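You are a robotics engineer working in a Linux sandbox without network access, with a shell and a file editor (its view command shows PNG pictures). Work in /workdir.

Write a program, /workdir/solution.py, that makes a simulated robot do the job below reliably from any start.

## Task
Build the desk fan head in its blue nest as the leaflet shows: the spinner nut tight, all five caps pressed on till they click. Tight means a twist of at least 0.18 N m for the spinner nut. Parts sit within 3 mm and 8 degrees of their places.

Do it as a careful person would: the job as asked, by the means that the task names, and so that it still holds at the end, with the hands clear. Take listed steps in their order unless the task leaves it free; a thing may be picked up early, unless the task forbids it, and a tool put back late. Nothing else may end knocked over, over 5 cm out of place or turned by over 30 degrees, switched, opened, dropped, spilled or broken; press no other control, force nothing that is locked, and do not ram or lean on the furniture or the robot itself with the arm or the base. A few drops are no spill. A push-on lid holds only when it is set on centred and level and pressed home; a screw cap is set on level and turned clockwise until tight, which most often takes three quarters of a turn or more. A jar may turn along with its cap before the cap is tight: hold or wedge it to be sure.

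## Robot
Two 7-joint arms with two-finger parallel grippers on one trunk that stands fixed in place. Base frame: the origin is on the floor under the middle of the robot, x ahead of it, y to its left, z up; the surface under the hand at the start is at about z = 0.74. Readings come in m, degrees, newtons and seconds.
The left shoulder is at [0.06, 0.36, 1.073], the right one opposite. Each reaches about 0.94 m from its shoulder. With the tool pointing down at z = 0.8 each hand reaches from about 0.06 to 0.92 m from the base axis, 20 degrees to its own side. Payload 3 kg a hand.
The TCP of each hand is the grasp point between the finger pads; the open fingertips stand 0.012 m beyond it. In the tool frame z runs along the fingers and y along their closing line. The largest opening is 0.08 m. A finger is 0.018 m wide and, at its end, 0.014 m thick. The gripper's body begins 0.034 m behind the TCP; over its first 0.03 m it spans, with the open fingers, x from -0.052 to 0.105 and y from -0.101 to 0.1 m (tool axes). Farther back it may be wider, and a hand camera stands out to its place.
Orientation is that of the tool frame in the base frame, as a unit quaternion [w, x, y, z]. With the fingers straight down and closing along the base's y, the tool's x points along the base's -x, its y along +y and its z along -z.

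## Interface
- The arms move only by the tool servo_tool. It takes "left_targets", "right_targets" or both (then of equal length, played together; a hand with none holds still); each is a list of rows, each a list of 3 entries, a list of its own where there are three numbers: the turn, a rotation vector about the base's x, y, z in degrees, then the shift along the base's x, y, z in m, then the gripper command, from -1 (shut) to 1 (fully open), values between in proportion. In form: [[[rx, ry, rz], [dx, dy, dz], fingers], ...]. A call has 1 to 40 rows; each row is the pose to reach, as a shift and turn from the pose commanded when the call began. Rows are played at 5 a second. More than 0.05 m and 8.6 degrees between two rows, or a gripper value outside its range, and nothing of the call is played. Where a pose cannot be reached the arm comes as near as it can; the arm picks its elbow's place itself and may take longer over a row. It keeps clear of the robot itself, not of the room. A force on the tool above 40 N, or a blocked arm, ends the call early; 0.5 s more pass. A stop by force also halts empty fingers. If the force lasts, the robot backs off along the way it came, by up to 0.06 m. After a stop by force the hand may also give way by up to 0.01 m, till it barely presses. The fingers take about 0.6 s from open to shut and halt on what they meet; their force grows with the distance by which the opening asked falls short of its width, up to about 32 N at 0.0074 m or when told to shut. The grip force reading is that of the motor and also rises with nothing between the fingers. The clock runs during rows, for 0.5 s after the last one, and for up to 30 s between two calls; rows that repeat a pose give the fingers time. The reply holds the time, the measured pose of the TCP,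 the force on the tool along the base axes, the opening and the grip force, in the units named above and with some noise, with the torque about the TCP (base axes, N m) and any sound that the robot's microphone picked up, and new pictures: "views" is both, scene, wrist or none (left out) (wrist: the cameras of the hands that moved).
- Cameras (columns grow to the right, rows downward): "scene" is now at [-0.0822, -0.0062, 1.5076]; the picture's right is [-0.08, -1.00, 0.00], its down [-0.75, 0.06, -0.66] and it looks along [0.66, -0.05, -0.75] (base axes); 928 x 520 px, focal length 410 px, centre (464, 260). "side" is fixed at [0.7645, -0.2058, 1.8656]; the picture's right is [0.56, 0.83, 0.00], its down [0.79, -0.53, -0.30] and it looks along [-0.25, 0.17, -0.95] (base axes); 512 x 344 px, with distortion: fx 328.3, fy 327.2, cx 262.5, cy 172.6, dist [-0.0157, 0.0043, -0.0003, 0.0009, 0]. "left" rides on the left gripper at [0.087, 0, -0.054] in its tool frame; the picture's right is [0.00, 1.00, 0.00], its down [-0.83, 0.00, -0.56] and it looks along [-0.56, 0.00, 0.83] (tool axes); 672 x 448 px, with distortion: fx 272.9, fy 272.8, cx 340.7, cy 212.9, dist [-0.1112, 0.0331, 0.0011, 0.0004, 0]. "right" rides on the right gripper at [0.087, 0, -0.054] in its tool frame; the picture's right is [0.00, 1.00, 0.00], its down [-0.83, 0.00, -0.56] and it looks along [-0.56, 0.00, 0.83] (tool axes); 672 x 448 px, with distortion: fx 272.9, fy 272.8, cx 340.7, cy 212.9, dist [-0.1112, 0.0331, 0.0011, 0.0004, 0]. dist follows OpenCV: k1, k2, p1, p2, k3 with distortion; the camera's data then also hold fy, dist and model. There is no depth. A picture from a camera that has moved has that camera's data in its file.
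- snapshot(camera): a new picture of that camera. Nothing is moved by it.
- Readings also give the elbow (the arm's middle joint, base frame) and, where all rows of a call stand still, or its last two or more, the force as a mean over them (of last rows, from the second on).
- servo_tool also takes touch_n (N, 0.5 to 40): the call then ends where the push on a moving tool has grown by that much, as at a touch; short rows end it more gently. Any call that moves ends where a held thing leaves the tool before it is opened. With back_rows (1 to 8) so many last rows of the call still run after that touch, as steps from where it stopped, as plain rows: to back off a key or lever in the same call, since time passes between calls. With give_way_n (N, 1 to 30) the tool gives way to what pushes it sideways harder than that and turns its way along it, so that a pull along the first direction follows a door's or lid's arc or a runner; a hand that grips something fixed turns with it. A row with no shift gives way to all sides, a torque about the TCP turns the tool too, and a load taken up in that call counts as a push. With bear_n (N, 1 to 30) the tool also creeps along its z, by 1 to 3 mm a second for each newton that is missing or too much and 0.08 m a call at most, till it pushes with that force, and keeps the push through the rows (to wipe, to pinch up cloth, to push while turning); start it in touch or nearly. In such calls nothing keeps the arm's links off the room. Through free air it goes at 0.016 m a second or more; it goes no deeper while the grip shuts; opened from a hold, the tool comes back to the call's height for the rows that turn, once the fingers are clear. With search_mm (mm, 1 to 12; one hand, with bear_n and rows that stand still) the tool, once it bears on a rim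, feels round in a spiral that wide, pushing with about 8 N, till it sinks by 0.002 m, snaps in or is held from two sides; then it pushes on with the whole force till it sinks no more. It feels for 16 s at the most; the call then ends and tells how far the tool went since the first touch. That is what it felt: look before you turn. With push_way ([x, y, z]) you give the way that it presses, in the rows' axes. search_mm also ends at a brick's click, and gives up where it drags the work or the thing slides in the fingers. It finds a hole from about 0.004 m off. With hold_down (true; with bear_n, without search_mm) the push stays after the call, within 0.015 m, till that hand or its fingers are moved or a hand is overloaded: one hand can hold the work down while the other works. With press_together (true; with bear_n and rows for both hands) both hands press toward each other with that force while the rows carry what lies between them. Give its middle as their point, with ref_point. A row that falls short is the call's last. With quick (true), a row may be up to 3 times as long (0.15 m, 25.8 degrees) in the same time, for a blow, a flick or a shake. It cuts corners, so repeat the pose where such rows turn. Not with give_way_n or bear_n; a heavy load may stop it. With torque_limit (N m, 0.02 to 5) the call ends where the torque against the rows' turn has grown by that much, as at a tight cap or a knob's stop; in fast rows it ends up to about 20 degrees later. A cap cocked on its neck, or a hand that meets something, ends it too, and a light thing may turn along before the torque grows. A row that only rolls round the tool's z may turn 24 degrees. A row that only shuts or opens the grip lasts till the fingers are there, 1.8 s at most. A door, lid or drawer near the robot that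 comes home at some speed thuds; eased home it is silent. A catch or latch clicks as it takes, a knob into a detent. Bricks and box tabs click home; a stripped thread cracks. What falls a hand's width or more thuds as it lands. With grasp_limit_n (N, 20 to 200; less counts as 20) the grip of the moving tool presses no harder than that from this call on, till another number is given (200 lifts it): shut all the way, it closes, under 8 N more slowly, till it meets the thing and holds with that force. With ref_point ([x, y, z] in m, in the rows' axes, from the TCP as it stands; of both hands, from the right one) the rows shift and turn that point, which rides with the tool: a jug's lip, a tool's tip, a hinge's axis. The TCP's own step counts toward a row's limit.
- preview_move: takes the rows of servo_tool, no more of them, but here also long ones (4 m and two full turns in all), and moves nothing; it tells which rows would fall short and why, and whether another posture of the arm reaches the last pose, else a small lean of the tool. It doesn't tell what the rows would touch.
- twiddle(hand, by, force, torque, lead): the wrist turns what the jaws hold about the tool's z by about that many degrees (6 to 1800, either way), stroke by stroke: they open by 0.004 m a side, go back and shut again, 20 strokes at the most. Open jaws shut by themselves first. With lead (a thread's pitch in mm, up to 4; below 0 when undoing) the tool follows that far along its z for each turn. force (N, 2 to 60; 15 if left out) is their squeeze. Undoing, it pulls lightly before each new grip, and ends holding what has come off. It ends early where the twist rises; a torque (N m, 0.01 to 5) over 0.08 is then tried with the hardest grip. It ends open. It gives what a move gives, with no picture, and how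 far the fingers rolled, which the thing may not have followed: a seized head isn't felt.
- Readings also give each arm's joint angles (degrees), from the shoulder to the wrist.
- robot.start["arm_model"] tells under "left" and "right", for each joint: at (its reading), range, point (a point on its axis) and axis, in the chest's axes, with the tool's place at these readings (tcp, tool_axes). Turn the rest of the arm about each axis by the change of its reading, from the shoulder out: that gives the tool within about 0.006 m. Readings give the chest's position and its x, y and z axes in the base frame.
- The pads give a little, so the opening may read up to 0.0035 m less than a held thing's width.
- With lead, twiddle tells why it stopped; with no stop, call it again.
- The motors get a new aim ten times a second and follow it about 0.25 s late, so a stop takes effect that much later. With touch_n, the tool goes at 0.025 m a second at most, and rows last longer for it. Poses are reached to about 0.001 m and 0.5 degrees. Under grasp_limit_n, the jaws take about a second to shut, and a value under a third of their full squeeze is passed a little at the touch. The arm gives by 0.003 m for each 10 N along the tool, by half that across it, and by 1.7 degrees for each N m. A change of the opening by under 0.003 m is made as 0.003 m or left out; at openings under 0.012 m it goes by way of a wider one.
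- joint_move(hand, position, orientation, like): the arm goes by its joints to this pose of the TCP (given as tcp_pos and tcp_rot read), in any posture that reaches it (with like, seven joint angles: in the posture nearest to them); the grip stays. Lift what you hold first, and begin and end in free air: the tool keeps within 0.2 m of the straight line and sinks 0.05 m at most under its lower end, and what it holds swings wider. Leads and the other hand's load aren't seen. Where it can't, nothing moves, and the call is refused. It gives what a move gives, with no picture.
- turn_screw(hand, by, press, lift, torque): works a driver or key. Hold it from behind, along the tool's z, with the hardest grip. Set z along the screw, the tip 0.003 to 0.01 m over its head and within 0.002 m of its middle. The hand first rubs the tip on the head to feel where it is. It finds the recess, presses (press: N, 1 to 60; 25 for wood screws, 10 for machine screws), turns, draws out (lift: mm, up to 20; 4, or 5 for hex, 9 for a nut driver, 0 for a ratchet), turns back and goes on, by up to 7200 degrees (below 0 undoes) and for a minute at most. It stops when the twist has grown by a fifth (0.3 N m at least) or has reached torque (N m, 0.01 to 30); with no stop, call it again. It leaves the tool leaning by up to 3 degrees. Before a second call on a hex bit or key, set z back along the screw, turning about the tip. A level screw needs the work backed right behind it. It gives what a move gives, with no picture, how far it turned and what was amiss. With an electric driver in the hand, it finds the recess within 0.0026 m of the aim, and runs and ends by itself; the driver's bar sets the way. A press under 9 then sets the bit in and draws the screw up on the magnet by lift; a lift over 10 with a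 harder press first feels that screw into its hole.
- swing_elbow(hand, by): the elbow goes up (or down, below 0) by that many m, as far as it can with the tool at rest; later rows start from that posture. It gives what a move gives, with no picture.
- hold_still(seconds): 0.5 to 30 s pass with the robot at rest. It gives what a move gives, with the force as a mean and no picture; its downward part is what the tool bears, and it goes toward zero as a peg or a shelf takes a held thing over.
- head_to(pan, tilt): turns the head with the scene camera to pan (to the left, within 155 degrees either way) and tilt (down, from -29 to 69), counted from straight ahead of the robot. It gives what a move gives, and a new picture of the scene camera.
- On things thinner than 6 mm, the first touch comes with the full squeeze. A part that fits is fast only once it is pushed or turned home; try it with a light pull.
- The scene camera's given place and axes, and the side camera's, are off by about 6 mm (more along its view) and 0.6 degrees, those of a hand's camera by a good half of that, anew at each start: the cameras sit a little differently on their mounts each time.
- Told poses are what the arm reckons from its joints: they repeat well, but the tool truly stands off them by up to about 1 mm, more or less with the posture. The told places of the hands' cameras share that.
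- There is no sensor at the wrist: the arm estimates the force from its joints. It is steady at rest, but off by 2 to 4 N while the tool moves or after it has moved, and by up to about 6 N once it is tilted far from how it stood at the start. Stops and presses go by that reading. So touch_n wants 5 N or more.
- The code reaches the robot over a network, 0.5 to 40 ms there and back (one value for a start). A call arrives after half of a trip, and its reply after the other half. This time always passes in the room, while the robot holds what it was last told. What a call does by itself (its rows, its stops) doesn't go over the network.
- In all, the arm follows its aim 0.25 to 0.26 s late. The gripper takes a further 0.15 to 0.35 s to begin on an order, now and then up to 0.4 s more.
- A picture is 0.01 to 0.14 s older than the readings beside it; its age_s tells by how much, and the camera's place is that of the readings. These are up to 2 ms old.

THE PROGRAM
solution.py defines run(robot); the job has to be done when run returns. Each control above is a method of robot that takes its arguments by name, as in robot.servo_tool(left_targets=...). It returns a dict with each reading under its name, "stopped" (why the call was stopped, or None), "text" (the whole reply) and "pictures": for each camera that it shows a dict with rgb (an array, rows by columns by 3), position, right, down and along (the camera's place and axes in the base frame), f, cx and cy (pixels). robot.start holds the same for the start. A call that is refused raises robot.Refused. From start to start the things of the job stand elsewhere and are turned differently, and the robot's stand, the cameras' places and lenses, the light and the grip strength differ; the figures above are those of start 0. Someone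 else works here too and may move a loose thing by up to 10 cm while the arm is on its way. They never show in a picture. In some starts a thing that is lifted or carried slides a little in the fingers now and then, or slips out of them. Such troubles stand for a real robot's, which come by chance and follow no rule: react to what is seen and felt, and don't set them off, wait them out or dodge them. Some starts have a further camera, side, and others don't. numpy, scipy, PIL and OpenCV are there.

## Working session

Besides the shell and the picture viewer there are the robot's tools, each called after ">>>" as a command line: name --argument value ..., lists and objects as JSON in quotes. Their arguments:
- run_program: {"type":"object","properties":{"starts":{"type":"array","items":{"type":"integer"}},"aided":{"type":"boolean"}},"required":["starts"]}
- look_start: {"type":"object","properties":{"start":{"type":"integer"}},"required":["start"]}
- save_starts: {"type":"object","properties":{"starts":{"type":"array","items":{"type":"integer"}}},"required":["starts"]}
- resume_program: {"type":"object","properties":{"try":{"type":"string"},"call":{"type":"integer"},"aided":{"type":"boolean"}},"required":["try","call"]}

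Start 0 reads:
time_s: 0.0
left_tcp_pos: [0.6158, 0.295, 1.0546]
left_tcp_rot: [0.0, 0.0, 1.0, 0.0]
left_force: [0.0, 0.0, 0.0]
left_ft_torque: [0.0, 0.0, 0.0]
left_gripper_width: 0.08
left_grip_force: 0.0
left_joint angles: [3.3, 2.9, 3.4, 117.4, -0.2, 59.7, 6.8]
left_elbow: [0.1581, 0.349, 1.3841]
right_tcp_pos: [0.4976, -0.2309, 1.0387]
right_tcp_rot: [0.0, 0.0, 1.0, 0.0]
right_force: [0.0, 0.0, 0.0]
right_ft_torque: [0.0, 0.0, 0.0]
right_gripper_width: 0.08
right_grip_force: 0.0
right_joint angles: [9.3, -13.5, 6.9, 138.6, 2.0, 54.8, 14.9]
right_elbow: [0.0641, -0.3489, 1.399]
chest position: [0.0001, 0.0002, 1.073]
chest axes: [[1.0, -0.0002, 0.0], [0.0002, 1.0, 0.0], [0.0, 0.0, 1.0]]
head pan, tilt: [-4.4, 48.6]
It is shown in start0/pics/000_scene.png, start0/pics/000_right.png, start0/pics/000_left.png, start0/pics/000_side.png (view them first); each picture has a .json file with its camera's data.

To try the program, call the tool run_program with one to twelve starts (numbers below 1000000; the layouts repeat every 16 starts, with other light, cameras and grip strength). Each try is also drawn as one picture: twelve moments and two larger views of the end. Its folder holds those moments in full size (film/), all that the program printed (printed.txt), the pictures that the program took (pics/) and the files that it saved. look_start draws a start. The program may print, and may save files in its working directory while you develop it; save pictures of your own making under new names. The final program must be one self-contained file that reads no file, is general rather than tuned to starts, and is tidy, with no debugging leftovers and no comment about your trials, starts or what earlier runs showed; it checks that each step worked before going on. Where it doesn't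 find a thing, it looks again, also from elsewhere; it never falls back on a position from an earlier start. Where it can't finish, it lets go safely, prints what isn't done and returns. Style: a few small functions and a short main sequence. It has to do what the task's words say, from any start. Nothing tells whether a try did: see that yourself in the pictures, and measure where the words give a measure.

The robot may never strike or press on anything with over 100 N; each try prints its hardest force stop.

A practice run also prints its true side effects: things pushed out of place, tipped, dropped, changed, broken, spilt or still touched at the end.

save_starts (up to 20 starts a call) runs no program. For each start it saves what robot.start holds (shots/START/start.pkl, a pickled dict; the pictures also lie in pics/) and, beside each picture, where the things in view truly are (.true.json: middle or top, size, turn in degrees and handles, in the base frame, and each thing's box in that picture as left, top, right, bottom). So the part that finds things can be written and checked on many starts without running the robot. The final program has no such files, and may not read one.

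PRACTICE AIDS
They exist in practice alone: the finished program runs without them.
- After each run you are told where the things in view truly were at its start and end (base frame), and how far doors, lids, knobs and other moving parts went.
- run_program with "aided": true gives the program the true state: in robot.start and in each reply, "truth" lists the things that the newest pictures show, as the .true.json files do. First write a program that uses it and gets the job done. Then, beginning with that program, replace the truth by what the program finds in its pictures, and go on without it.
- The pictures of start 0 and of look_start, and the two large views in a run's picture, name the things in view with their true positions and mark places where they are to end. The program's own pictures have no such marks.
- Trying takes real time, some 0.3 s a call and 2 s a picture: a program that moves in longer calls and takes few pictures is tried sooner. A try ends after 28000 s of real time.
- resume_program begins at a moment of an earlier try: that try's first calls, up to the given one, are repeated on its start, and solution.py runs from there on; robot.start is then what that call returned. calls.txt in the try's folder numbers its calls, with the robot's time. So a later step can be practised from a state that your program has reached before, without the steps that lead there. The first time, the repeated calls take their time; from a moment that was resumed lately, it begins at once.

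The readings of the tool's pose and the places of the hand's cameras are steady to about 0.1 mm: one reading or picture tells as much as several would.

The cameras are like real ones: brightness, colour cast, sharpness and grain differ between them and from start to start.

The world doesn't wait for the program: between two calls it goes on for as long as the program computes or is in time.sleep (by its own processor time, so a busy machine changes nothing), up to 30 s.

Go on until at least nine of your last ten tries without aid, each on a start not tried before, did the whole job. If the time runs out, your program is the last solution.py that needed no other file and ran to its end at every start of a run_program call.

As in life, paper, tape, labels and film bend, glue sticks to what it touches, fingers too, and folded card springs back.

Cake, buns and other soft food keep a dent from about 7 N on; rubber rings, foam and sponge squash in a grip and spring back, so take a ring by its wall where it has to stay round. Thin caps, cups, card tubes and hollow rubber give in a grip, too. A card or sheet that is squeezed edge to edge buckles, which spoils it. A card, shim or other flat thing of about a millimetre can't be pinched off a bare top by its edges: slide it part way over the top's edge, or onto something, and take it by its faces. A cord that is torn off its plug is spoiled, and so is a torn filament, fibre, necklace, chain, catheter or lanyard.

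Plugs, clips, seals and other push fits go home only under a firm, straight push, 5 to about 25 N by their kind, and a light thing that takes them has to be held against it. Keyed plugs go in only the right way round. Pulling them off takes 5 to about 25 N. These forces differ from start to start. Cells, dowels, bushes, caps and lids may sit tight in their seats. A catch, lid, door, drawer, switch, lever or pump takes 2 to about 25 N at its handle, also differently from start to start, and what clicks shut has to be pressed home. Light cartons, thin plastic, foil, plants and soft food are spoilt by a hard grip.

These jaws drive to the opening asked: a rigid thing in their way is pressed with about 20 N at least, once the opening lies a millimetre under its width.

```bash
cd /workdir; ls -laR . | head -50; cat start0/pics/*.json; nproc; free -g
```

```text
.:
total 16
drwxr-xr-x  4 agent agent 4096 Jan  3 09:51 .
drwxr-xr-x 22 root  root  4096 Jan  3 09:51 ..
drwxr-xr-x  2 agent agent 4096 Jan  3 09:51 pics
drwxr-xr-x  3 agent agent 4096 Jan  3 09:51 start0

./pics:
total 8
drwxr-xr-x 2 agent agent 4096 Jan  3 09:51 .
drwxr-xr-x 4 agent agent 4096 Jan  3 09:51 ..

./start0:
total 12
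drwxr-xr-x 3 agent agent 4096 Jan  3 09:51 .
drwxr-xr-x 4 agent agent 4096 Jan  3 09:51 ..
drwxr-xr-x 2 agent agent 4096 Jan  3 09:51 pics

./start0/pics:
total 1720
drwxr-xr-x 2 agent agent   4096 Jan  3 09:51 .
drwxr-xr-x 3 agent agent   4096 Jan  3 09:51 ..
-rw-r--r-- 1 agent agent    272 Jan  1  1970 000_left.json
-rw-r--r-- 1 agent agent 464888 Jan  1  1970 000_left.png
-rw-r--r-- 1 agent agent    274 Jan  1  1970 000_right.json
-rw-r--r-- 1 agent agent 386684 Jan  1  1970 000_right.png
-rw-r--r-- 1 agent agent    199 Jan  1  1970 000_scene.json
-rw-r--r-- 1 agent agent 587886 Jan  1  1970 000_scene.png
-rw-r--r-- 1 agent agent    277 Jan  1  1970 000_side.json
-rw-r--r-- 1 agent agent 288067 Jan  1  1970 000_side.png
{"position": [0.5286, 0.2942, 1.1087], "right": [0.0005, 1.0, -0.0008], "down": [0.8268, -0.0, 0.5625], "along": [0.5625, -0.0009, -0.8268], "f": 272.9, "cx": 340.7, "cy": 212.9, "fy": 272.8, "dist": [-0.1112, 0.0331, 0.0011, 0.0004, 0], "model": "radial", "age_s": 0.036}{"position": [0.4108, -0.2307, 1.0912], "right": [0.0008, 1.0, -0.0003], "down": [0.8265, -0.0005, 0.563], "along": [0.563, -0.0006, -0.8265], "f": 272.9, "cx": 340.7, "cy": 212.9, "fy": 272.8, "dist": [-0.1112, 0.0331, 0.0011, 0.0004, 0], "model": "radial", "age_s": 0.026}{"position": [-0.0822, -0.0062, 1.5076], "right": [-0.0769, -0.997, 0.0], "down": [-0.748, 0.0577, -0.6611], "along": [0.6592, -0.0508, -0.7503], "f": 410.1, "cx": 464.0, "cy": 260.0, "age_s": 0.034}{"position": [0.7645, -0.2058, 1.8656], "right": [0.5587, 0.8294, 0.0], "down": [0.7918, -0.5334, -0.2975], "along": [-0.2468, 0.1662, -0.9547], "f": 328.3, "cx": 262.5, "cy": 172.6, "fy": 327.2, "dist": [-0.0157, 0.0043, -0.0003, 0.0009, 0], "model": "radial", "age_s": 0.058}2
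               total        used        free      shared  buff/cache   available
Mem:               3           0           3           0           0           3
Swap:              0           0           0
```

View /workdir/start0/pics/000_scene.png

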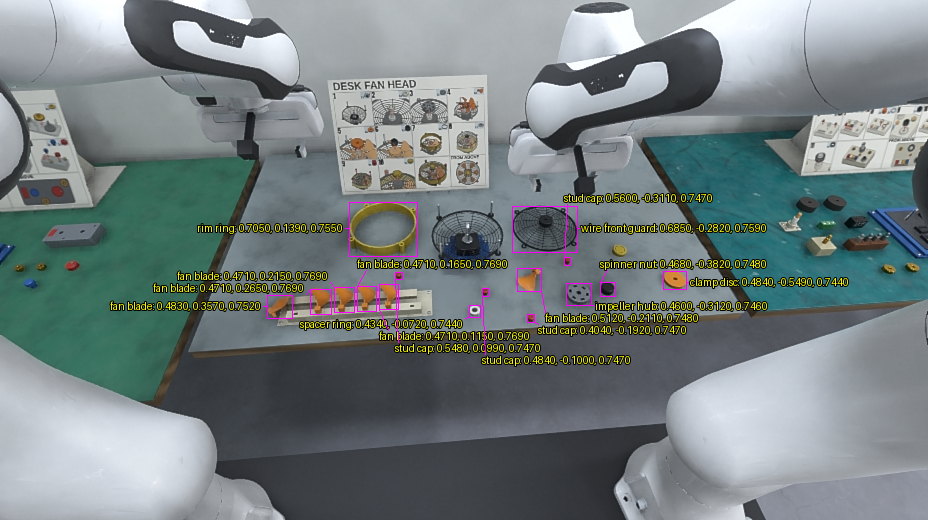

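View /workdir/start0/pics/000_right.png

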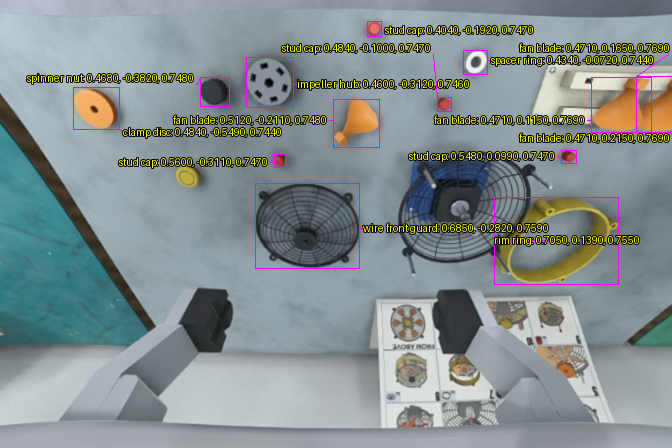

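View /workdir/start0/pics/000_left.png

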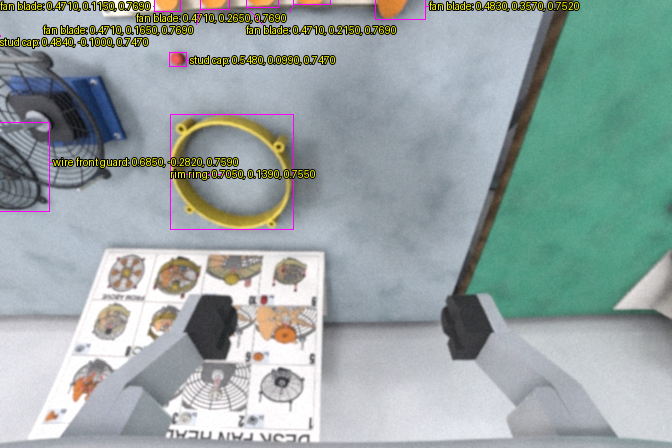

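View /workdir/start0/pics/000_side.png

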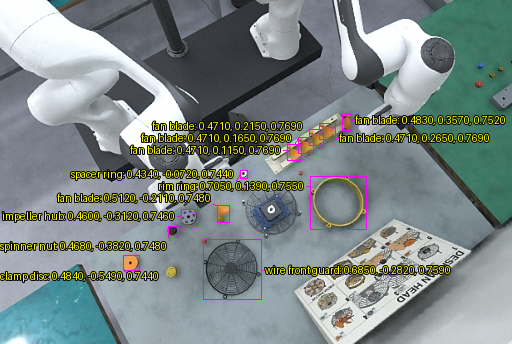

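>>> save_starts --starts '[0,1,2,3,4,5,6,7,8,9,10,11,12,13,14,15]'

```text
shots/0: start.pkl, pics/000_scene.true.json, pics/000_right.true.json, pics/000_left.true.json, pics/000_side.true.json
shots/1: start.pkl, pics/000_scene.true.json, pics/000_right.true.json, pics/000_left.true.json, pics/000_side.true.json
shots/2: start.pkl, pics/000_scene.true.json, pics/000_right.true.json, pics/000_left.true.json, pics/000_side.true.json
shots/3: start.pkl, pics/000_scene.true.json, pics/000_right.true.json, pics/000_left.true.json, pics/000_side.true.json
shots/4: start.pkl, pics/000_scene.true.json, pics/000_right.true.json, pics/000_left.true.json, pics/000_side.true.json
shots/5: start.pkl, pics/000_scene.true.json, pics/000_right.true.json, pics/000_left.true.json, pics/000_side.true.json
shots/6: start.pkl, pics/000_scene.true.json, pics/000_right.true.json, pics/000_left.true.json, pics/000_side.true.json
shots/7: start.pkl, pics/000_scene.true.json, pics/000_right.true.json, pics/000_left.true.json, pics/000_side.true.json
shots/8: start.pkl, pics/000_scene.true.json, pics/000_right.true.json, pics/000_left.true.json, pics/000_side.true.json
shots/9: start.pkl, pics/000_scene.true.json, pics/000_right.true.json, pics/000_left.true.json, pics/000_side.true.json
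shots/10: start.pkl, pics/000_scene.true.json, pics/000_right.true.json, pics/000_left.true.json, pics/000_side.true.json
shots/11: start.pkl, pics/000_scene.true.json, pics/000_right.true.json, pics/000_left.true.json, pics/000_side.true.json
shots/12: start.pkl, pics/000_scene.true.json, pics/000_right.true.json, pics/000_left.true.json, pics/000_side.true.json
shots/13: start.pkl, pics/000_scene.true.json, pics/000_right.true.json, pics/000_left.true.json, pics/000_side.true.json
shots/14: start.pkl, pics/000_scene.true.json, pics/000_right.true.json, pics/000_left.true.json, pics/000_side.true.json
shots/15: start.pkl, pics/000_scene.true.json, pics/000_right.true.json, pics/000_left.true.json, pics/000_side.true.json
```

>>> look_start --start 1

```text
time_s: 0.0
left_tcp_pos: [0.587, 0.1864, 1.1147]
left_tcp_rot: [0.0, 0.001, 1.0, 0.0]
left_force: [0.0, 0.0, 0.0]
left_ft_torque: [0.0, 0.0, 0.0]
left_gripper_width: 0.0799
left_grip_force: 0.1
left_joint angles: [13.1, -0.5, 5.1, 112.5, 0.0, 68.0, 18.1]
left_elbow: [0.1359, 0.335, 1.3897]
right_tcp_pos: [0.6152, -0.251, 1.0954]
right_tcp_rot: [0.0, 0.0, 1.0, 0.0]
right_force: [0.0, 0.0, 0.0]
right_ft_torque: [0.0, 0.0, 0.0]
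right_gripper_width: 0.0799
right_grip_force: 0.0
right_joint angles: [6.2, 2.1, 5.0, 112.2, -0.2, 65.7, 11.3]
right_elbow: [0.1519, -0.343, 1.3861]
chest position: [-0.0002, 0.0, 1.0731]
chest axes: [[1.0, -0.0002, 0.0], [0.0002, 1.0, 0.0], [0.0, 0.0, 1.0]]
head pan, tilt: [-4.8, 45.4]
pictures: runs/002_start1/pics/000_scene.png, runs/002_start1/pics/000_right.png, runs/002_start1/pics/000_left.png, runs/002_start1/pics/000_side.png
```

```bash
cd /workdir; ls -R shots/0; cat shots/0/pics/000_scene.true.json; python3 -c "
import pickle
d=pickle.load(open('shots/0/start.pkl','rb'))
for k,v in d.items():
    if k=='pictures':
        for c,p in v.items(): print(c,{a:(b if a!='rgb' else b.shape) for a,b in p.items()})
    else: print(k,v)
"; python3 -V; pip list 2>/dev/null
```

```text
shots/0:
pics
start.pkl

shots/0/pics:
000_left.json
000_left.png
000_left.true.json
000_right.json
000_right.png
000_right.true.json
000_scene.json
000_scene.png
000_scene.true.json
000_side.json
000_side.png
000_side.true.json
{"time_s": 0.0, "things": [{"name": "spacer ring", "centre": [0.434, -0.072, 0.744], "size": [0.024, 0.024, 0.009], "yaw": -28.0, "tilt": 0, "foot_top_z": [0.74, 0.749], "box": [469, 305, 480, 317]}, {"name": "impeller hub", "centre": [0.46, -0.312, 0.746], "size": [0.053, 0.053, 0.012], "yaw": 11.0, "tilt": 0, "foot_top_z": [0.74, 0.752], "box": [566, 283, 591, 305]}, {"name": "fan blade", "centre": [0.483, 0.357, 0.752], "size": [0.058, 0.038, 0.037], "yaw": -51.0, "tilt": 78, "foot_top_z": [0.725, 0.778], "box": [267, 295, 292, 318]}, {"name": "fan blade", "centre": [0.471, 0.265, 0.769], "size": [0.058, 0.038, 0.037], "yaw": 0.0, "tilt": 3, "foot_top_z": [0.749, 0.789], "box": [310, 289, 331, 314]}, {"name": "fan blade", "centre": [0.471, 0.215, 0.769], "size":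 [0.058, 0.038, 0.037], "yaw": 0.0, "tilt": 3, "foot_top_z": [0.749, 0.789], "box": [334, 287, 354, 312]}, {"name": "fan blade", "centre": [0.471, 0.165, 0.769], "size": [0.058, 0.038, 0.037], "yaw": 0.0, "tilt": 3, "foot_top_z": [0.749, 0.789], "box": [357, 286, 376, 311]}, {"name": "fan blade", "centre": [0.471, 0.115, 0.769], "size": [0.058, 0.038, 0.037], "yaw": 0.0, "tilt": 3, "foot_top_z": [0.749, 0.789], "box": [379, 284, 398, 309]}, {"name": "fan blade", "centre": [0.512, -0.211, 0.748], "size": [0.058, 0.038, 0.037], "yaw": 132.0, "tilt": 47, "foot_top_z": [0.715, 0.782], "box": [517, 268, 541, 291]}, {"name": "clamp disc", "centre": [0.484, -0.549, 0.744], "size": [0.049, 0.049, 0.009], "yaw": -75.0, "tilt": 0, "foot_top_z": [0.74, 0.749], "box": [663, 271, 686, 289]}, {"name": "rim ring", "centre": [0.705, 0.139, 0.755], "size": [0.17, 0.17, 0.03], "yaw": -102.0, "tilt": 0, "foot_top_z": [0.74, 0.77], "box": [349, 202, 417, 256]}, {"name": "wire front guard", "centre": [0.685, -0.282, 0.759], "size": [0.17, 0.17, 0.038], "yaw": 89.0, "tilt": 0, "foot_top_z": [0.74, 0.778], "box": [512, 206, 577, 252]}, {"name": "spinner nut", "centre": [0.468, -0.382, 0.748], "size": [0.029, 0.029, 0.017], "yaw": -65.0, "tilt": 0, "foot_top_z": [0.74, 0.757], "box": [600, 282, 615, 296]}, {"name": "stud cap", "centre": [0.548, 0.099, 0.747], "size": [0.014, 0.014, 0.014], "yaw": -74.0, "tilt": 0, "foot_top_z": [0.74, 0.754], "box": [395, 272, 402, 279]}, {"name": "stud cap", "centre": [0.404, -0.192, 0.747], "size": [0.014, 0.014, 0.014], "yaw": 44.0, "tilt": 0, "foot_top_z": [0.74, 0.754], "box": [527, 314, 534, 322]}, {"name": "stud cap", "centre": [0.484, -0.1, 0.747], "size": [0.014, 0.014, 0.014], "yaw": 122.0, "tilt": 0, "foot_top_z": [0.74, 0.754], "box": [482, 288, 488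, 296]}, {"name": "stud cap", "centre": [0.56, -0.311, 0.747], "size": [0.014, 0.014, 0.014], "yaw": 62.0, "tilt": 0, "foot_top_z": [0.74, 0.754], "box": [564, 257, 570, 265]}]}stopped None
text time_s: 0.0
left_tcp_pos: [0.6158, 0.295, 1.0546]
left_tcp_rot: [0.0, 0.0, 1.0, 0.0]
left_force: [0.0, 0.0, 0.0]
left_ft_torque: [0.0, 0.0, 0.0]
left_gripper_width: 0.08
left_grip_force: 0.0
left_joint angles: [3.3, 2.9, 3.4, 117.4, -0.2, 59.7, 6.8]
left_elbow: [0.1581, 0.349, 1.3841]
right_tcp_pos: [0.4976, -0.2309, 1.0387]
right_tcp_rot: [0.0, 0.0, 1.0, 0.0]
right_force: [0.0, 0.0, 0.0]
right_ft_torque: [0.0, 0.0, 0.0]
right_gripper_width: 0.08
right_grip_force: 0.0
right_joint angles: [9.3, -13.5, 6.9, 138.6, 2.0, 54.8, 14.9]
right_elbow: [0.0641, -0.3489, 1.399]
chest position: [0.0001, 0.0002, 1.073]
chest axes: [[1.0, -0.0002, 0.0], [0.0002, 1.0, 0.0], [0.0, 0.0, 1.0]]
head pan, tilt: [-4.4, 48.6]
time_s 0.0
left_tcp_pos [0.6158, 0.295, 1.0546]
left_tcp_rot [0.0, 0.0, 1.0, 0.0]
left_force [0.0, 0.0, 0.0]
left_ft_torque [0.0, 0.0, 0.0]
left_gripper_width 0.08
left_grip_force 0.0
left_joint angles [3.3, 2.9, 3.4, 117.4, -0.2, 59.7, 6.8]
left_elbow [0.1581, 0.349, 1.3841]
right_tcp_pos [0.4976, -0.2309, 1.0387]
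right_tcp_rot [0.0, 0.0, 1.0, 0.0]
right_force [0.0, 0.0, 0.0]
right_ft_torque [0.0, 0.0, 0.0]
right_gripper_width 0.08
right_grip_force 0.0
right_joint angles [9.3, -13.5, 6.9, 138.6, 2.0, 54.8, 14.9]
right_elbow [0.0641, -0.3489, 1.399]
chest position [0.0001, 0.0002, 1.073]
chest axes [[1.0, -0.0002, 0.0], [0.0002, 1.0, 0.0], [0.0, 0.0, 1.0]]
head pan, tilt [-4.4, 48.6]
scene {'position': array([-0.0822, -0.0062,  1.5076]), 'right': array([-0.0769, -0.997 ,  0.    ]), 'down': array([-0.748 ,  0.0577, -0.6611]), 'along': array([ 0.6592, -0.0508, -0.7503]), 'f': 410.1, 'cx': 464.0, 'cy': 260.0, 'age_s': 0.034, 'rgb': (520, 928, 3)}
right {'position': array([ 0.4108, -0.2307,  1.0912]), 'right': array([ 8.e-04,  1.e+00, -3.e-04]), 'down': array([ 8.265e-01, -5.000e-04,  5.630e-01]), 'along': array([ 5.630e-01, -6.000e-04, -8.265e-01]), 'f': 272.9, 'cx': 340.7, 'cy': 212.9, 'fy': 272.8, 'dist': array([-0.1112,  0.0331,  0.0011,  0.0004,  0.    ]), 'model': 'radial', 'age_s': 0.026, 'rgb': (448, 672, 3)}
left {'position': array([0.5286, 0.2942, 1.1087]), 'right': array([ 5.e-04,  1.e+00, -8.e-04]), 'down': array([ 0.8268, -0.    ,  0.5625]), 'along': array([ 0.5625, -0.0009, -0.8268]), 'f': 272.9, 'cx': 340.7, 'cy': 212.9, 'fy': 272.8, 'dist': array([-0.1112,  0.0331,  0.0011,  0.0004,  0.    ]), 'model': 'radial', 'age_s': 0.036, 'rgb': (448, 672, 3)}
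side {'position': array([ 0.7645, -0.2058,  1.8656]), 'right': array([0.5587, 0.8294, 0.    ]), 'down': array([ 0.7918, -0.5334, -0.2975]), 'along': array([-0.2468,  0.1662, -0.9547]), 'f': 328.3, 'cx': 262.5, 'cy': 172.6, 'fy': 327.2, 'dist': array([-0.0157,  0.0043, -0.0003,  0.0009,  0.    ]), 'model': 'radial', 'age_s': 0.058, 'rgb': (344, 512, 3)}
arm_model {'left': {'at': [3.33, 2.89, 3.36, 117.45, -0.18, 59.67, 6.77], 'range': [[-164.0, 164.0], [-99.0, 99.0], [-164.0, 164.0], [6.0, 174.0], [-164.0, 164.0], [-33.0, 179.0], [-209.0, 119.0]], 'point': [[0.06, 0.36, 0.0], [0.06, 0.36, 0.0], [0.0759, 0.3591, 0.3156], [0.1577, 0.3495, 0.3115], [0.5283, 0.3057, 0.1888], [0.5283, 0.3057, 0.1888], [0.6156, 0.2953, 0.0818]], 'axis': [[0.0, 0.0, -1.0], [0.0581, 0.9983, 0.0], [-0.0503, 0.0029, -0.9987], [0.1164, 0.9932, -0.0029], [-0.8571, 0.1019, 0.5049], [0.1179, 0.993, -0.0003], [-0.0001, 0.0003, 1.0]], 'slides': [False, False, False, False, False, False, False], 'tcp': [0.6157, 0.2953, -0.0182], 'tool_axes': [[-1.0, 0.0, -0.0001], [0.0, 1.0, -0.0003], [0.0001, -0.0003, -1.0]]}, 'right': {'at': [9.31, -13.54, 6.94, 138.62, 1.98, 54.81, 14.92], 'range': [[-164.0, 164.0], [-99.0, 99.0], [-164.0, 164.0], [6.0, 174.0], [-164.0, 164.0], [-33.0, 179.0], [-209.0, 119.0]], 'point': [[0.06, -0.36, 0.0], [0.06, -0.36, 0.0], [-0.013, -0.372, 0.3072], [0.064, -0.3492, 0.3264], [0.4125, -0.2535, 0.1726], [0.4125, -0.2535, 0.1726], [0.4975, -0.2308, 0.0657]], 'axis': [[0.0, 0.0, 1.0], [-0.1617, 0.9868, 0.0], [-0.231, -0.0379, 0.9722], [-0.2765, 0.9606, -0.0283], [0.79, 0.2104, -0.5759], [-0.2574, 0.9663, 0.0], [0.0004, 0.0001, -1.0]], 'slides': [False, False, False, False, False, False, False], 'tcp': [0.4976, -0.2308, -0.0343], 'tool_axes': [[-1.0, 0.0002, -0.0004], [0.0002, 1.0, 0.0001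], [0.0004, 0.0001, -1.0]]}}
Python 3.13.15
```

View /workdir/runs/002_start1/pics/000_scene.png

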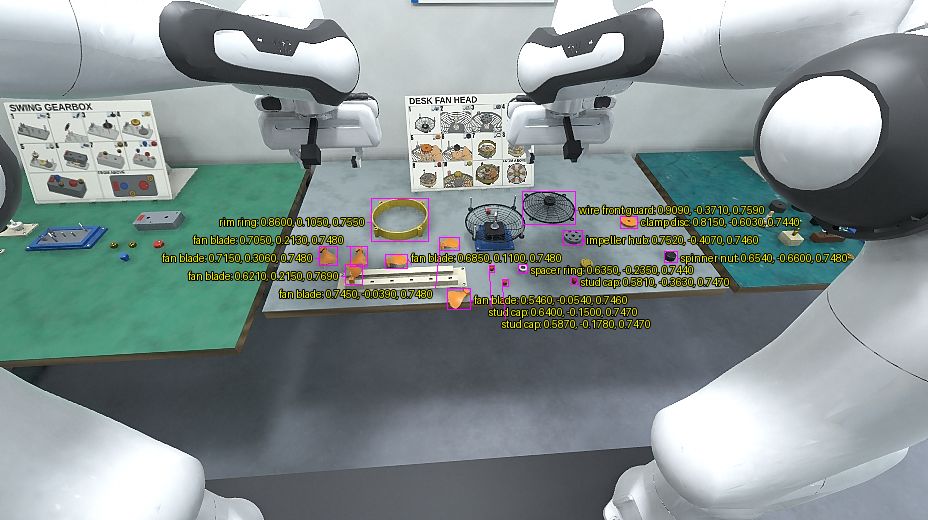

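```bash
cd /workdir; mkdir -p tools tmp; cat > tools/layouts.py <<'E'
import json,glob,pickle,numpy as np
from PIL import Image
for s in range(16):
    allt={}
    for f in glob.glob(f'shots/{s}/pics/*.true.json'):
        for t in json.load(open(f))['things']:
            allt[(t['name'],tuple(t['centre']))]=t
    d=pickle.load(open(f'shots/{s}/start.pkl','rb'))
    print('== start',s,list(d['pictures']),d['left_tcp_pos'],d['right_tcp_pos'],d['head pan, tilt'],d['chest position'])
    for k in sorted(allt):
        t=allt[k]; print('  ',t['name'],t['centre'],t['yaw'],t['tilt'], t['size'] if s==0 or t['name'] not in('stud cap','fan blade','spacer ring','impeller hub','clamp disc','rim ring','wire front guard','spinner nut') else '', {a:b for a,b in t.items() if a not in('name','centre','yaw','tilt','size','box','foot_top_z')} or '')
ims=[pickle.load(open(f'shots/{s}/start.pkl','rb'))['pictures']['scene']['rgb'] for s in range(16)]
for k in range(4):
    Image.fromarray(np.vstack([np.hstack(ims[4*k:4*k+2]),np.hstack(ims[4*k+2:4*k+4])])).save(f'tmp/scenes{k}.png')
E
python3 tools/layouts.py
```

```text
== start 0 ['scene', 'right', 'left', 'side'] [0.6158, 0.295, 1.0546] [0.4976, -0.2309, 1.0387] [-4.4, 48.6] [0.0001, 0.0002, 1.073]
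   clamp disc [0.484, -0.549, 0.744] -75.0 0 [0.049, 0.049, 0.009] 
   fan blade [0.471, 0.115, 0.769] 0.0 3 [0.058, 0.038, 0.037] 
   fan blade [0.471, 0.165, 0.769] 0.0 3 [0.058, 0.038, 0.037] 
   fan blade [0.471, 0.215, 0.769] 0.0 3 [0.058, 0.038, 0.037] 
   fan blade [0.471, 0.265, 0.769] 0.0 3 [0.058, 0.038, 0.037] 
   fan blade [0.483, 0.357, 0.752] -51.0 78 [0.058, 0.038, 0.037] 
   fan blade [0.512, -0.211, 0.748] 132.0 47 [0.058, 0.038, 0.037] 
   impeller hub [0.46, -0.312, 0.746] 11.0 0 [0.053, 0.053, 0.012] 
   rim ring [0.705, 0.139, 0.755] -102.0 0 [0.17, 0.17, 0.03] 
   spacer ring [0.434, -0.072, 0.744] -28.0 0 [0.024, 0.024, 0.009] 
   spinner nut [0.468, -0.382, 0.748] -65.0 0 [0.029, 0.029, 0.017] 
   stud cap [0.404, -0.192, 0.747] 44.0 0 [0.014, 0.014, 0.014] 
   stud cap [0.484, -0.1, 0.747] 122.0 0 [0.014, 0.014, 0.014] 
   stud cap [0.548, 0.099, 0.747] -74.0 0 [0.014, 0.014, 0.014] 
   stud cap [0.56, -0.311, 0.747] 62.0 0 [0.014, 0.014, 0.014] 
   wire front guard [0.685, -0.282, 0.759] 89.0 0 [0.17, 0.17, 0.038] 
== start 1 ['scene', 'right', 'left', 'side'] [0.587, 0.1864, 1.1147] [0.6152, -0.251, 1.0954] [-4.8, 45.4] [-0.0002, 0.0, 1.0731]
   clamp disc [0.815, -0.603, 0.744] 159.0 0  
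   fan blade [0.546, -0.054, 0.746] 115.0 79  
   fan blade [0.621, 0.215, 0.769] 0.0 3  
   fan blade [0.685, 0.11, 0.748] -69.0 47  
   fan blade [0.705, 0.213, 0.748] 178.0 47  
   fan blade [0.715, 0.306, 0.748] -159.0 47  
   fan blade [0.745, -0.039, 0.748] -66.0 47  
   impeller hub [0.752, -0.407, 0.746] 137.0 0  
   rim ring [0.86, 0.105, 0.755] -93.0 0  
   spacer ring [0.635, -0.235, 0.744] 126.0 0  
   spinner nut [0.654, -0.66, 0.748] -158.0 0  
   stud cap [0.581, -0.363, 0.747] -15.0 0  
   stud cap [0.587, -0.178, 0.747] -46.0 0  
   stud cap [0.64, -0.15, 0.747] -42.0 0  
   stud cap [0.887, -0.171, 0.747] -71.0 0  
   wire front guard [0.909, -0.371, 0.759] -94.0 0  
== start 2 ['scene', 'right', 'left', 'side'] [0.6741, 0.1619, 1.031] [0.4277, -0.3334, 1.1111] [-8.7, 48.1] [0.0, 0.0001, 1.0731]
   clamp disc [0.735, -0.545, 0.744] 107.0 0  
   fan blade [0.532, 0.312, 0.748] -102.0 47  
   fan blade [0.564, -0.318, 0.748] 180.0 47  
   fan blade [0.571, -0.035, 0.769] 0.0 2  
   fan blade [0.571, 0.166, 0.769] 0.0 3  
   fan blade [0.626, 0.227, 0.752] -164.0 74  
   fan blade [0.646, 0.167, 0.748] 71.0 47  
   impeller hub [0.597, -0.374, 0.746] 89.0 0  
   rim ring [0.781, 0.077, 0.755] 93.0 0  
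   spacer ring [0.556, -0.15, 0.744] -115.0 0  
   spinner nut [0.507, -0.006, 0.748] -59.0 0  
   stud cap [0.523, -0.197, 0.747] -140.0 0  
   stud cap [0.56, -0.455, 0.747] -122.0 0  
   stud cap [0.574, -0.105, 0.747] 33.0 0  
   stud cap [0.636, -0.303, 0.747] 43.0 0  
   wire front guard [0.785, -0.376, 0.759] 92.0 0  
== start 3 ['scene', 'right', 'left', 'side'] [0.588, 0.1554, 1.0751] [0.4631, -0.367, 1.041] [-4.7, 49.0] [-0.0001, 0.0, 1.073]
   clamp disc [0.512, -0.538, 0.744] -172.0 0  
   fan blade [0.419, -0.062, 0.748] 109.0 48  
   fan blade [0.453, 0.27, 0.75] -144.0 45  
   fan blade [0.468, -0.22, 0.748] -95.0 47  
   fan blade [0.471, 0.066, 0.769] 0.0 3  
   fan blade [0.471, 0.116, 0.769] 0.0 3  
   fan blade [0.657, 0.252, 0.748] 58.0 47  
   impeller hub [0.469, -0.392, 0.746] -30.0 0  
   rim ring [0.697, 0.04, 0.755] 170.0 0  
   spacer ring [0.444, -0.475, 0.744] 142.0 0  
   spinner nut [0.565, -0.402, 0.748] 70.0 0  
   stud cap [0.456, -0.525, 0.747] 94.0 0  
   stud cap [0.53, 0.088, 0.747] -50.0 0  
   stud cap [0.586, -0.335, 0.747] 172.0 0  
   stud cap [0.762, -0.194, 0.747] 176.0 0  
   wire front guard [0.714, -0.394, 0.759] -101.0 0  
== start 4 ['scene', 'right', 'left', 'side'] [0.4719, 0.2152, 1.1167] [0.5843, -0.1783, 1.0552] [2.4, 49.9] [-0.0, 0.0, 1.0731]
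   clamp disc [0.418, -0.197, 0.744] 66.0 0  
   fan blade [0.463, 0.129, 0.76] 95.0 6  
   fan blade [0.466, -0.092, 0.748] -95.0 47  
   fan blade [0.483, 0.455, 0.748] -44.0 47  
   fan blade [0.515, 0.304, 0.751] -117.0 71  
   fan blade [0.608, 0.066, 0.751] -37.0 63  
   fan blade [0.655, 0.359, 0.748] -118.0 47  
   impeller hub [0.592, -0.527, 0.746] -142.0 0  
   rim ring [0.674, 0.193, 0.755] -88.0 0  
   spacer ring [0.597, 0.057, 0.744] -155.0 0  
   spinner nut [0.451, -0.335, 0.748] 70.0 0  
   stud cap [0.49, -0.154, 0.747] 18.0 0  
   stud cap [0.521, -0.206, 0.747] -14.0 0  
   stud cap [0.527, -0.246, 0.747] 165.0 0  
   stud cap [0.67, -0.193, 0.747] -121.0 0  
   wire front guard [0.812, -0.36, 0.759] 94.0 0  
== start 5 ['scene', 'right', 'left', 'side'] [0.483, 0.2016, 1.0577] [0.5899, -0.3018, 1.0364] [-9.7, 45.5] [-0.0, 0.0, 1.0732]
   clamp disc [0.621, -0.608, 0.744] 169.0 0  
   fan blade [0.553, 0.017, 0.748] -83.0 47  
   fan blade [0.621, 0.065, 0.769] 0.0 3  
   fan blade [0.697, -0.299, 0.748] 99.0 47  
   fan blade [0.713, 0.325, 0.748] -96.0 47  
   fan blade [0.726, 0.031, 0.748] -56.0 47  
   fan blade [0.833, 0.021, 0.748] 12.0 47  
   impeller hub [0.615, -0.323, 0.746] -101.0 0  
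   rim ring [0.789, 0.183, 0.755] -178.0 0  
   spacer ring [0.831, -0.278, 0.744] -15.0 0  
   spinner nut [0.879, -0.104, 0.748] -83.0 0  
   stud cap [0.561, -0.165, 0.747] 2.0 0  
   stud cap [0.596, -0.253, 0.747] -45.0 0  
   stud cap [0.605, -0.165, 0.747] 158.0 0  
   stud cap [0.714, -0.245, 0.747] 114.0 0  
   wire front guard [0.837, -0.492, 0.759] 42.0 0  
== start 6 ['scene', 'right', 'left', 'side'] [0.4328, 0.2834, 1.0855] [0.5787, -0.1951, 1.0312] [7.5, 49.1] [0.0001, 0.0001, 1.0728]
   clamp disc [0.519, -0.327, 0.744] -114.0 0  
   fan blade [0.472, 0.348, 0.754] -103.0 15  
   fan blade [0.506, 0.082, 0.75] -10.0 45  
   fan blade [0.513, 0.488, 0.748] 117.0 47  
   fan blade [0.521, 0.165, 0.769] 0.0 3  
   fan blade [0.521, 0.215, 0.769] 0.0 3  
   fan blade [0.538, 0.284, 0.757] -37.0 66  
   impeller hub [0.474, -0.122, 0.746] -5.0 0  
   rim ring [0.747, 0.298, 0.755] 78.0 0  
   spacer ring [0.798, 0.057, 0.744] 112.0 0  
   spinner nut [0.768, -0.146, 0.748] -153.0 0  
   stud cap [0.453, 0.176, 0.747] -8.0 0  
   stud cap [0.549, -0.132, 0.747] 48.0 0  
   stud cap [0.587, -0.314, 0.747] -123.0 0  
   stud cap [0.676, -0.182, 0.747] -44.0 0  
   wire front guard [0.741, -0.304, 0.759] -82.0 0  
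== start 7 ['scene', 'right', 'left', 'side'] [0.6214, 0.2427, 1.0668] [0.5671, -0.2501, 1.0831] [3.6, 50.1] [-0.0002, -0.0001, 1.0729]
   clamp disc [0.503, -0.294, 0.744] 98.0 0  
   fan blade [0.4, 0.032, 0.748] 108.0 79  
   fan blade [0.471, 0.165, 0.769] 0.0 3  
   fan blade [0.495, 0.459, 0.748] 51.0 47  
   fan blade [0.539, 0.315, 0.748] -25.0 47  
   fan blade [0.57, 0.099, 0.748] -130.0 47  
   fan blade [0.78, -0.079, 0.748] -134.0 47  
   impeller hub [0.515, -0.494, 0.746] 0.0 0  
   rim ring [0.698, 0.244, 0.755] 90.0 0  
   spacer ring [0.485, -0.063, 0.744] -121.0 0  
   spinner nut [0.814, -0.175, 0.748] -164.0 0  
   stud cap [0.473, -0.386, 0.747] -4.0 0  
   stud cap [0.496, -0.237, 0.747] -93.0 0  
   stud cap [0.668, -0.21, 0.747] 157.0 0  
   stud cap [0.762, -0.133, 0.747] -142.0 0  
   wire front guard [0.715, -0.394, 0.759] 61.0 0  
== start 8 ['scene', 'right', 'left', 'side'] [0.5726, 0.1248, 1.0985] [0.5902, -0.3741, 1.0134] [-3.9, 47.7] [-0.0001, -0.0, 1.0731]
   clamp disc [0.625, -0.224, 0.744] 150.0 0  
   fan blade [0.465, -0.129, 0.748] -15.0 47  
   fan blade [0.471, 0.065, 0.769] 0.0 2  
   fan blade [0.483, 0.416, 0.748] -54.0 47  
   fan blade [0.495, 0.29, 0.756] -16.0 65  
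   fan blade [0.617, 0.346, 0.748] -147.0 47  
   fan blade [0.632, 0.296, 0.748] -7.0 47  
   impeller hub [0.515, -0.556, 0.746] 169.0 0  
   rim ring [0.662, 0.138, 0.755] 20.0 0  
   spacer ring [0.443, -0.329, 0.744] 170.0 0  
   spinner nut [0.779, -0.22, 0.748] 177.0 0  
   stud cap [0.45, -0.054, 0.747] 45.0 0  
   stud cap [0.477, -0.286, 0.747] -114.0 0  
   stud cap [0.513, -0.341, 0.747] 17.0 0  
   stud cap [0.526, 0.14, 0.747] -129.0 0  
   wire front guard [0.686, -0.399, 0.759] -174.0 0  
== start 9 ['scene', 'right', 'left', 'side'] [0.6108, 0.3374, 1.0268] [0.6327, -0.1976, 1.116] [7.1, 48.0] [0.0001, -0.0001, 1.0729]
   clamp disc [0.735, -0.487, 0.744] 7.0 0  
   fan blade [0.462, 0.223, 0.749] -94.0 39  
   fan blade [0.497, -0.026, 0.748] -3.0 47  
   fan blade [0.521, 0.315, 0.769] 0.0 3  
   fan blade [0.537, 0.507, 0.748] -112.0 47  
   fan blade [0.573, 0.161, 0.751] -133.0 62  
   fan blade [0.799, 0.092, 0.748] -128.0 47  
   impeller hub [0.548, -0.319, 0.746] -20.0 0  
   rim ring [0.729, 0.32, 0.755] -111.0 0  
   spacer ring [0.583, -0.256, 0.744] 87.0 0  
   spinner nut [0.679, 0.126, 0.748] -130.0 0  
   stud cap [0.474, -0.415, 0.747] -73.0 0  
   stud cap [0.515, -0.088, 0.747] 74.0 0  
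   stud cap [0.568, -0.188, 0.747] -15.0 0  
   stud cap [0.58, -0.141, 0.747] 73.0 0  
   wire front guard [0.716, -0.296, 0.759] -78.0 0  
== start 10 ['scene', 'right', 'left', 'side'] [0.5139, 0.2657, 1.087] [0.6125, -0.2652, 1.0763] [-3.3, 46.4] [0.0, 0.0, 1.0731]
   clamp disc [0.553, -0.406, 0.744] -170.0 0  
   fan blade [0.504, 0.385, 0.748] -3.0 47  
   fan blade [0.521, 0.215, 0.769] 0.0 3  
   fan blade [0.522, 0.065, 0.769] 0.0 2  
   fan blade [0.522, 0.315, 0.769] 0.0 3  
   fan blade [0.613, 0.356, 0.748] -62.0 47  
   fan blade [0.644, 0.063, 0.748] -17.0 47  
   impeller hub [0.738, -0.511, 0.746] -85.0 0  
   rim ring [0.728, 0.207, 0.755] -87.0 0  
   spacer ring [0.793, -0.048, 0.744] -33.0 0  
   spinner nut [0.478, -0.515, 0.748] 171.0 0  
   stud cap [0.506, -0.337, 0.747] 94.0 0  
   stud cap [0.568, -0.491, 0.747] -168.0 0  
   stud cap [0.598, 0.214, 0.747] 106.0 0  
   stud cap [0.758, 0.044, 0.747] -140.0 0  
   wire front guard [0.724, -0.345, 0.759] -83.0 0  
== start 11 ['scene', 'right', 'left', 'side'] [0.6714, 0.1285, 1.0477] [0.535, -0.2509, 1.0744] [-4.3, 50.0] [-0.0001, 0.0001, 1.0729]
   clamp disc [0.422, -0.591, 0.744] -110.0 0  
   fan blade [0.399, 0.4, 0.748] 76.0 47  
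   fan blade [0.421, 0.215, 0.769] 0.0 3  
   fan blade [0.421, 0.265, 0.769] 0.0 3  
   fan blade [0.446, 0.085, 0.756] 154.0 65  
   fan blade [0.497, 0.239, 0.748] -96.0 47  
   fan blade [0.61, 0.316, 0.748] 136.0 47  
   impeller hub [0.439, -0.321, 0.746] 50.0 0  
   rim ring [0.639, 0.138, 0.755] -85.0 0  
   spacer ring [0.447, -0.516, 0.744] -80.0 0  
   spinner nut [0.444, -0.429, 0.748] 123.0 0  
   stud cap [0.383, -0.077, 0.747] -70.0 0  
   stud cap [0.445, -0.122, 0.747] 141.0 0  
   stud cap [0.495, -0.422, 0.747] -38.0 0  
   stud cap [0.708, -0.19, 0.747] -176.0 0  
   wire front guard [0.652, -0.419, 0.759] 114.0 0  
== start 12 ['scene', 'right', 'left', 'side'] [0.5501, 0.2921, 1.0791] [0.5661, -0.2123, 1.0545] [2.4, 45.6] [-0.0001, 0.0001, 1.073]
   clamp disc [0.749, -0.558, 0.744] 20.0 0  
   fan blade [0.621, 0.215, 0.769] 0.0 3  
   fan blade [0.646, 0.444, 0.748] -5.0 47  
   fan blade [0.654, 0.077, 0.756] 107.0 43  
   fan blade [0.715, 0.246, 0.748] 70.0 47  
   fan blade [0.721, 0.077, 0.748] 64.0 47  
   fan blade [0.743, 0.378, 0.748] -95.0 47  
   impeller hub [0.903, -0.139, 0.746] -74.0 0  
   rim ring [0.868, 0.19, 0.755] -174.0 0  
   spacer ring [0.846, -0.241, 0.744] 132.0 0  
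   spinner nut [0.627, -0.523, 0.748] -71.0 0  
   stud cap [0.61, -0.162, 0.747] -94.0 0  
   stud cap [0.638, -0.004, 0.747] 134.0 0  
   stud cap [0.697, -0.341, 0.747] -70.0 0  
   stud cap [0.747, 0.149, 0.747] 64.0 0  
   wire front guard [0.843, -0.381, 0.759] 6.0 0  
== start 13 ['scene', 'right', 'left', 'side'] [0.5737, 0.2032, 1.0309] [0.5392, -0.2989, 1.0484] [-9.4, 47.6] [0.0002, -0.0, 1.073]
   clamp disc [0.583, -0.545, 0.744] 79.0 0  
   fan blade [0.501, -0.221, 0.748] -150.0 47  
   fan blade [0.521, -0.034, 0.769] 0.0 3  
   fan blade [0.521, 0.016, 0.769] 0.0 3  
   fan blade [0.521, 0.066, 0.769] 0.0 3  
   fan blade [0.584, 0.05, 0.748] 84.0 47  
   fan blade [0.679, 0.225, 0.748] 56.0 47  
   impeller hub [0.5, -0.322, 0.746] 65.0 0  
   rim ring [0.753, 0.012, 0.755] 127.0 0  
   spacer ring [0.587, -0.021, 0.744] 34.0 0  
   spinner nut [0.456, -0.094, 0.748] -68.0 0  
   stud cap [0.444, -0.014, 0.747] 60.0 0  
   stud cap [0.451, 0.053, 0.747] -33.0 0  
   stud cap [0.526, -0.154, 0.747] -64.0 0  
   stud cap [0.712, -0.337, 0.747] -116.0 0  
   wire front guard [0.757, -0.486, 0.759] 124.0 0  
== start 14 ['scene', 'right', 'left', 'side'] [0.5702, 0.3044, 1.0461] [0.5356, -0.156, 1.0877] [-2.4, 44.4] [-0.0, 0.0001, 1.0728]
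   clamp disc [0.714, -0.515, 0.744] -49.0 0  
   fan blade [0.564, 0.304, 0.755] -63.0 10  
   fan blade [0.608, -0.12, 0.748] 134.0 47  
   fan blade [0.61, 0.048, 0.76] 86.0 6  
   fan blade [0.621, 0.165, 0.769] 0.0 3  
   fan blade [0.67, 0.267, 0.752] -143.0 76  
   fan blade [0.728, 0.358, 0.748] -141.0 47  
   impeller hub [0.686, -0.385, 0.746] -167.0 0  
   rim ring [0.865, 0.164, 0.755] -127.0 0  
   spacer ring [0.672, -0.229, 0.744] 151.0 0  
   spinner nut [0.598, -0.327, 0.748] 118.0 0  
   stud cap [0.638, -0.177, 0.747] 138.0 0  
   stud cap [0.685, 0.13, 0.747] 127.0 0  
   stud cap [0.712, 0.096, 0.747] -178.0 0  
   stud cap [0.73, -0.196, 0.747] -46.0 0  
   wire front guard [0.854, -0.336, 0.759] -1.0 0  
== start 15 ['scene', 'right', 'left', 'side'] [0.5643, 0.1348, 1.0432] [0.5248, -0.3642, 1.0875] [-2.4, 49.7] [-0.0001, -0.0, 1.073]
   clamp disc [0.454, -0.432, 0.744] 9.0 0  
   fan blade [0.397, 0.125, 0.747] 107.0 81  
   fan blade [0.424, -0.064, 0.748] -88.0 47  
   fan blade [0.46, 0.318, 0.748] -109.0 47  
   fan blade [0.564, 0.31, 0.748] 30.0 47  
   fan blade [0.57, 0.1, 0.748] 65.0 47  
   fan blade [0.696, -0.007, 0.748] -28.0 47  
   impeller hub [0.767, -0.184, 0.746] -137.0 0  
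   rim ring [0.724, 0.119, 0.755] 89.0 0  
   spacer ring [0.566, -0.015, 0.744] -170.0 0  
   spinner nut [0.456, -0.151, 0.748] -146.0 0  
   stud cap [0.409, -0.345, 0.747] 24.0 0  
   stud cap [0.692, -0.35, 0.747] -7.0 0  
   stud cap [0.742, -0.328, 0.747] 39.0 0  
   stud cap [0.77, -0.286, 0.747] 17.0 0  
   wire front guard [0.697, -0.516, 0.759] 64.0 0  
```

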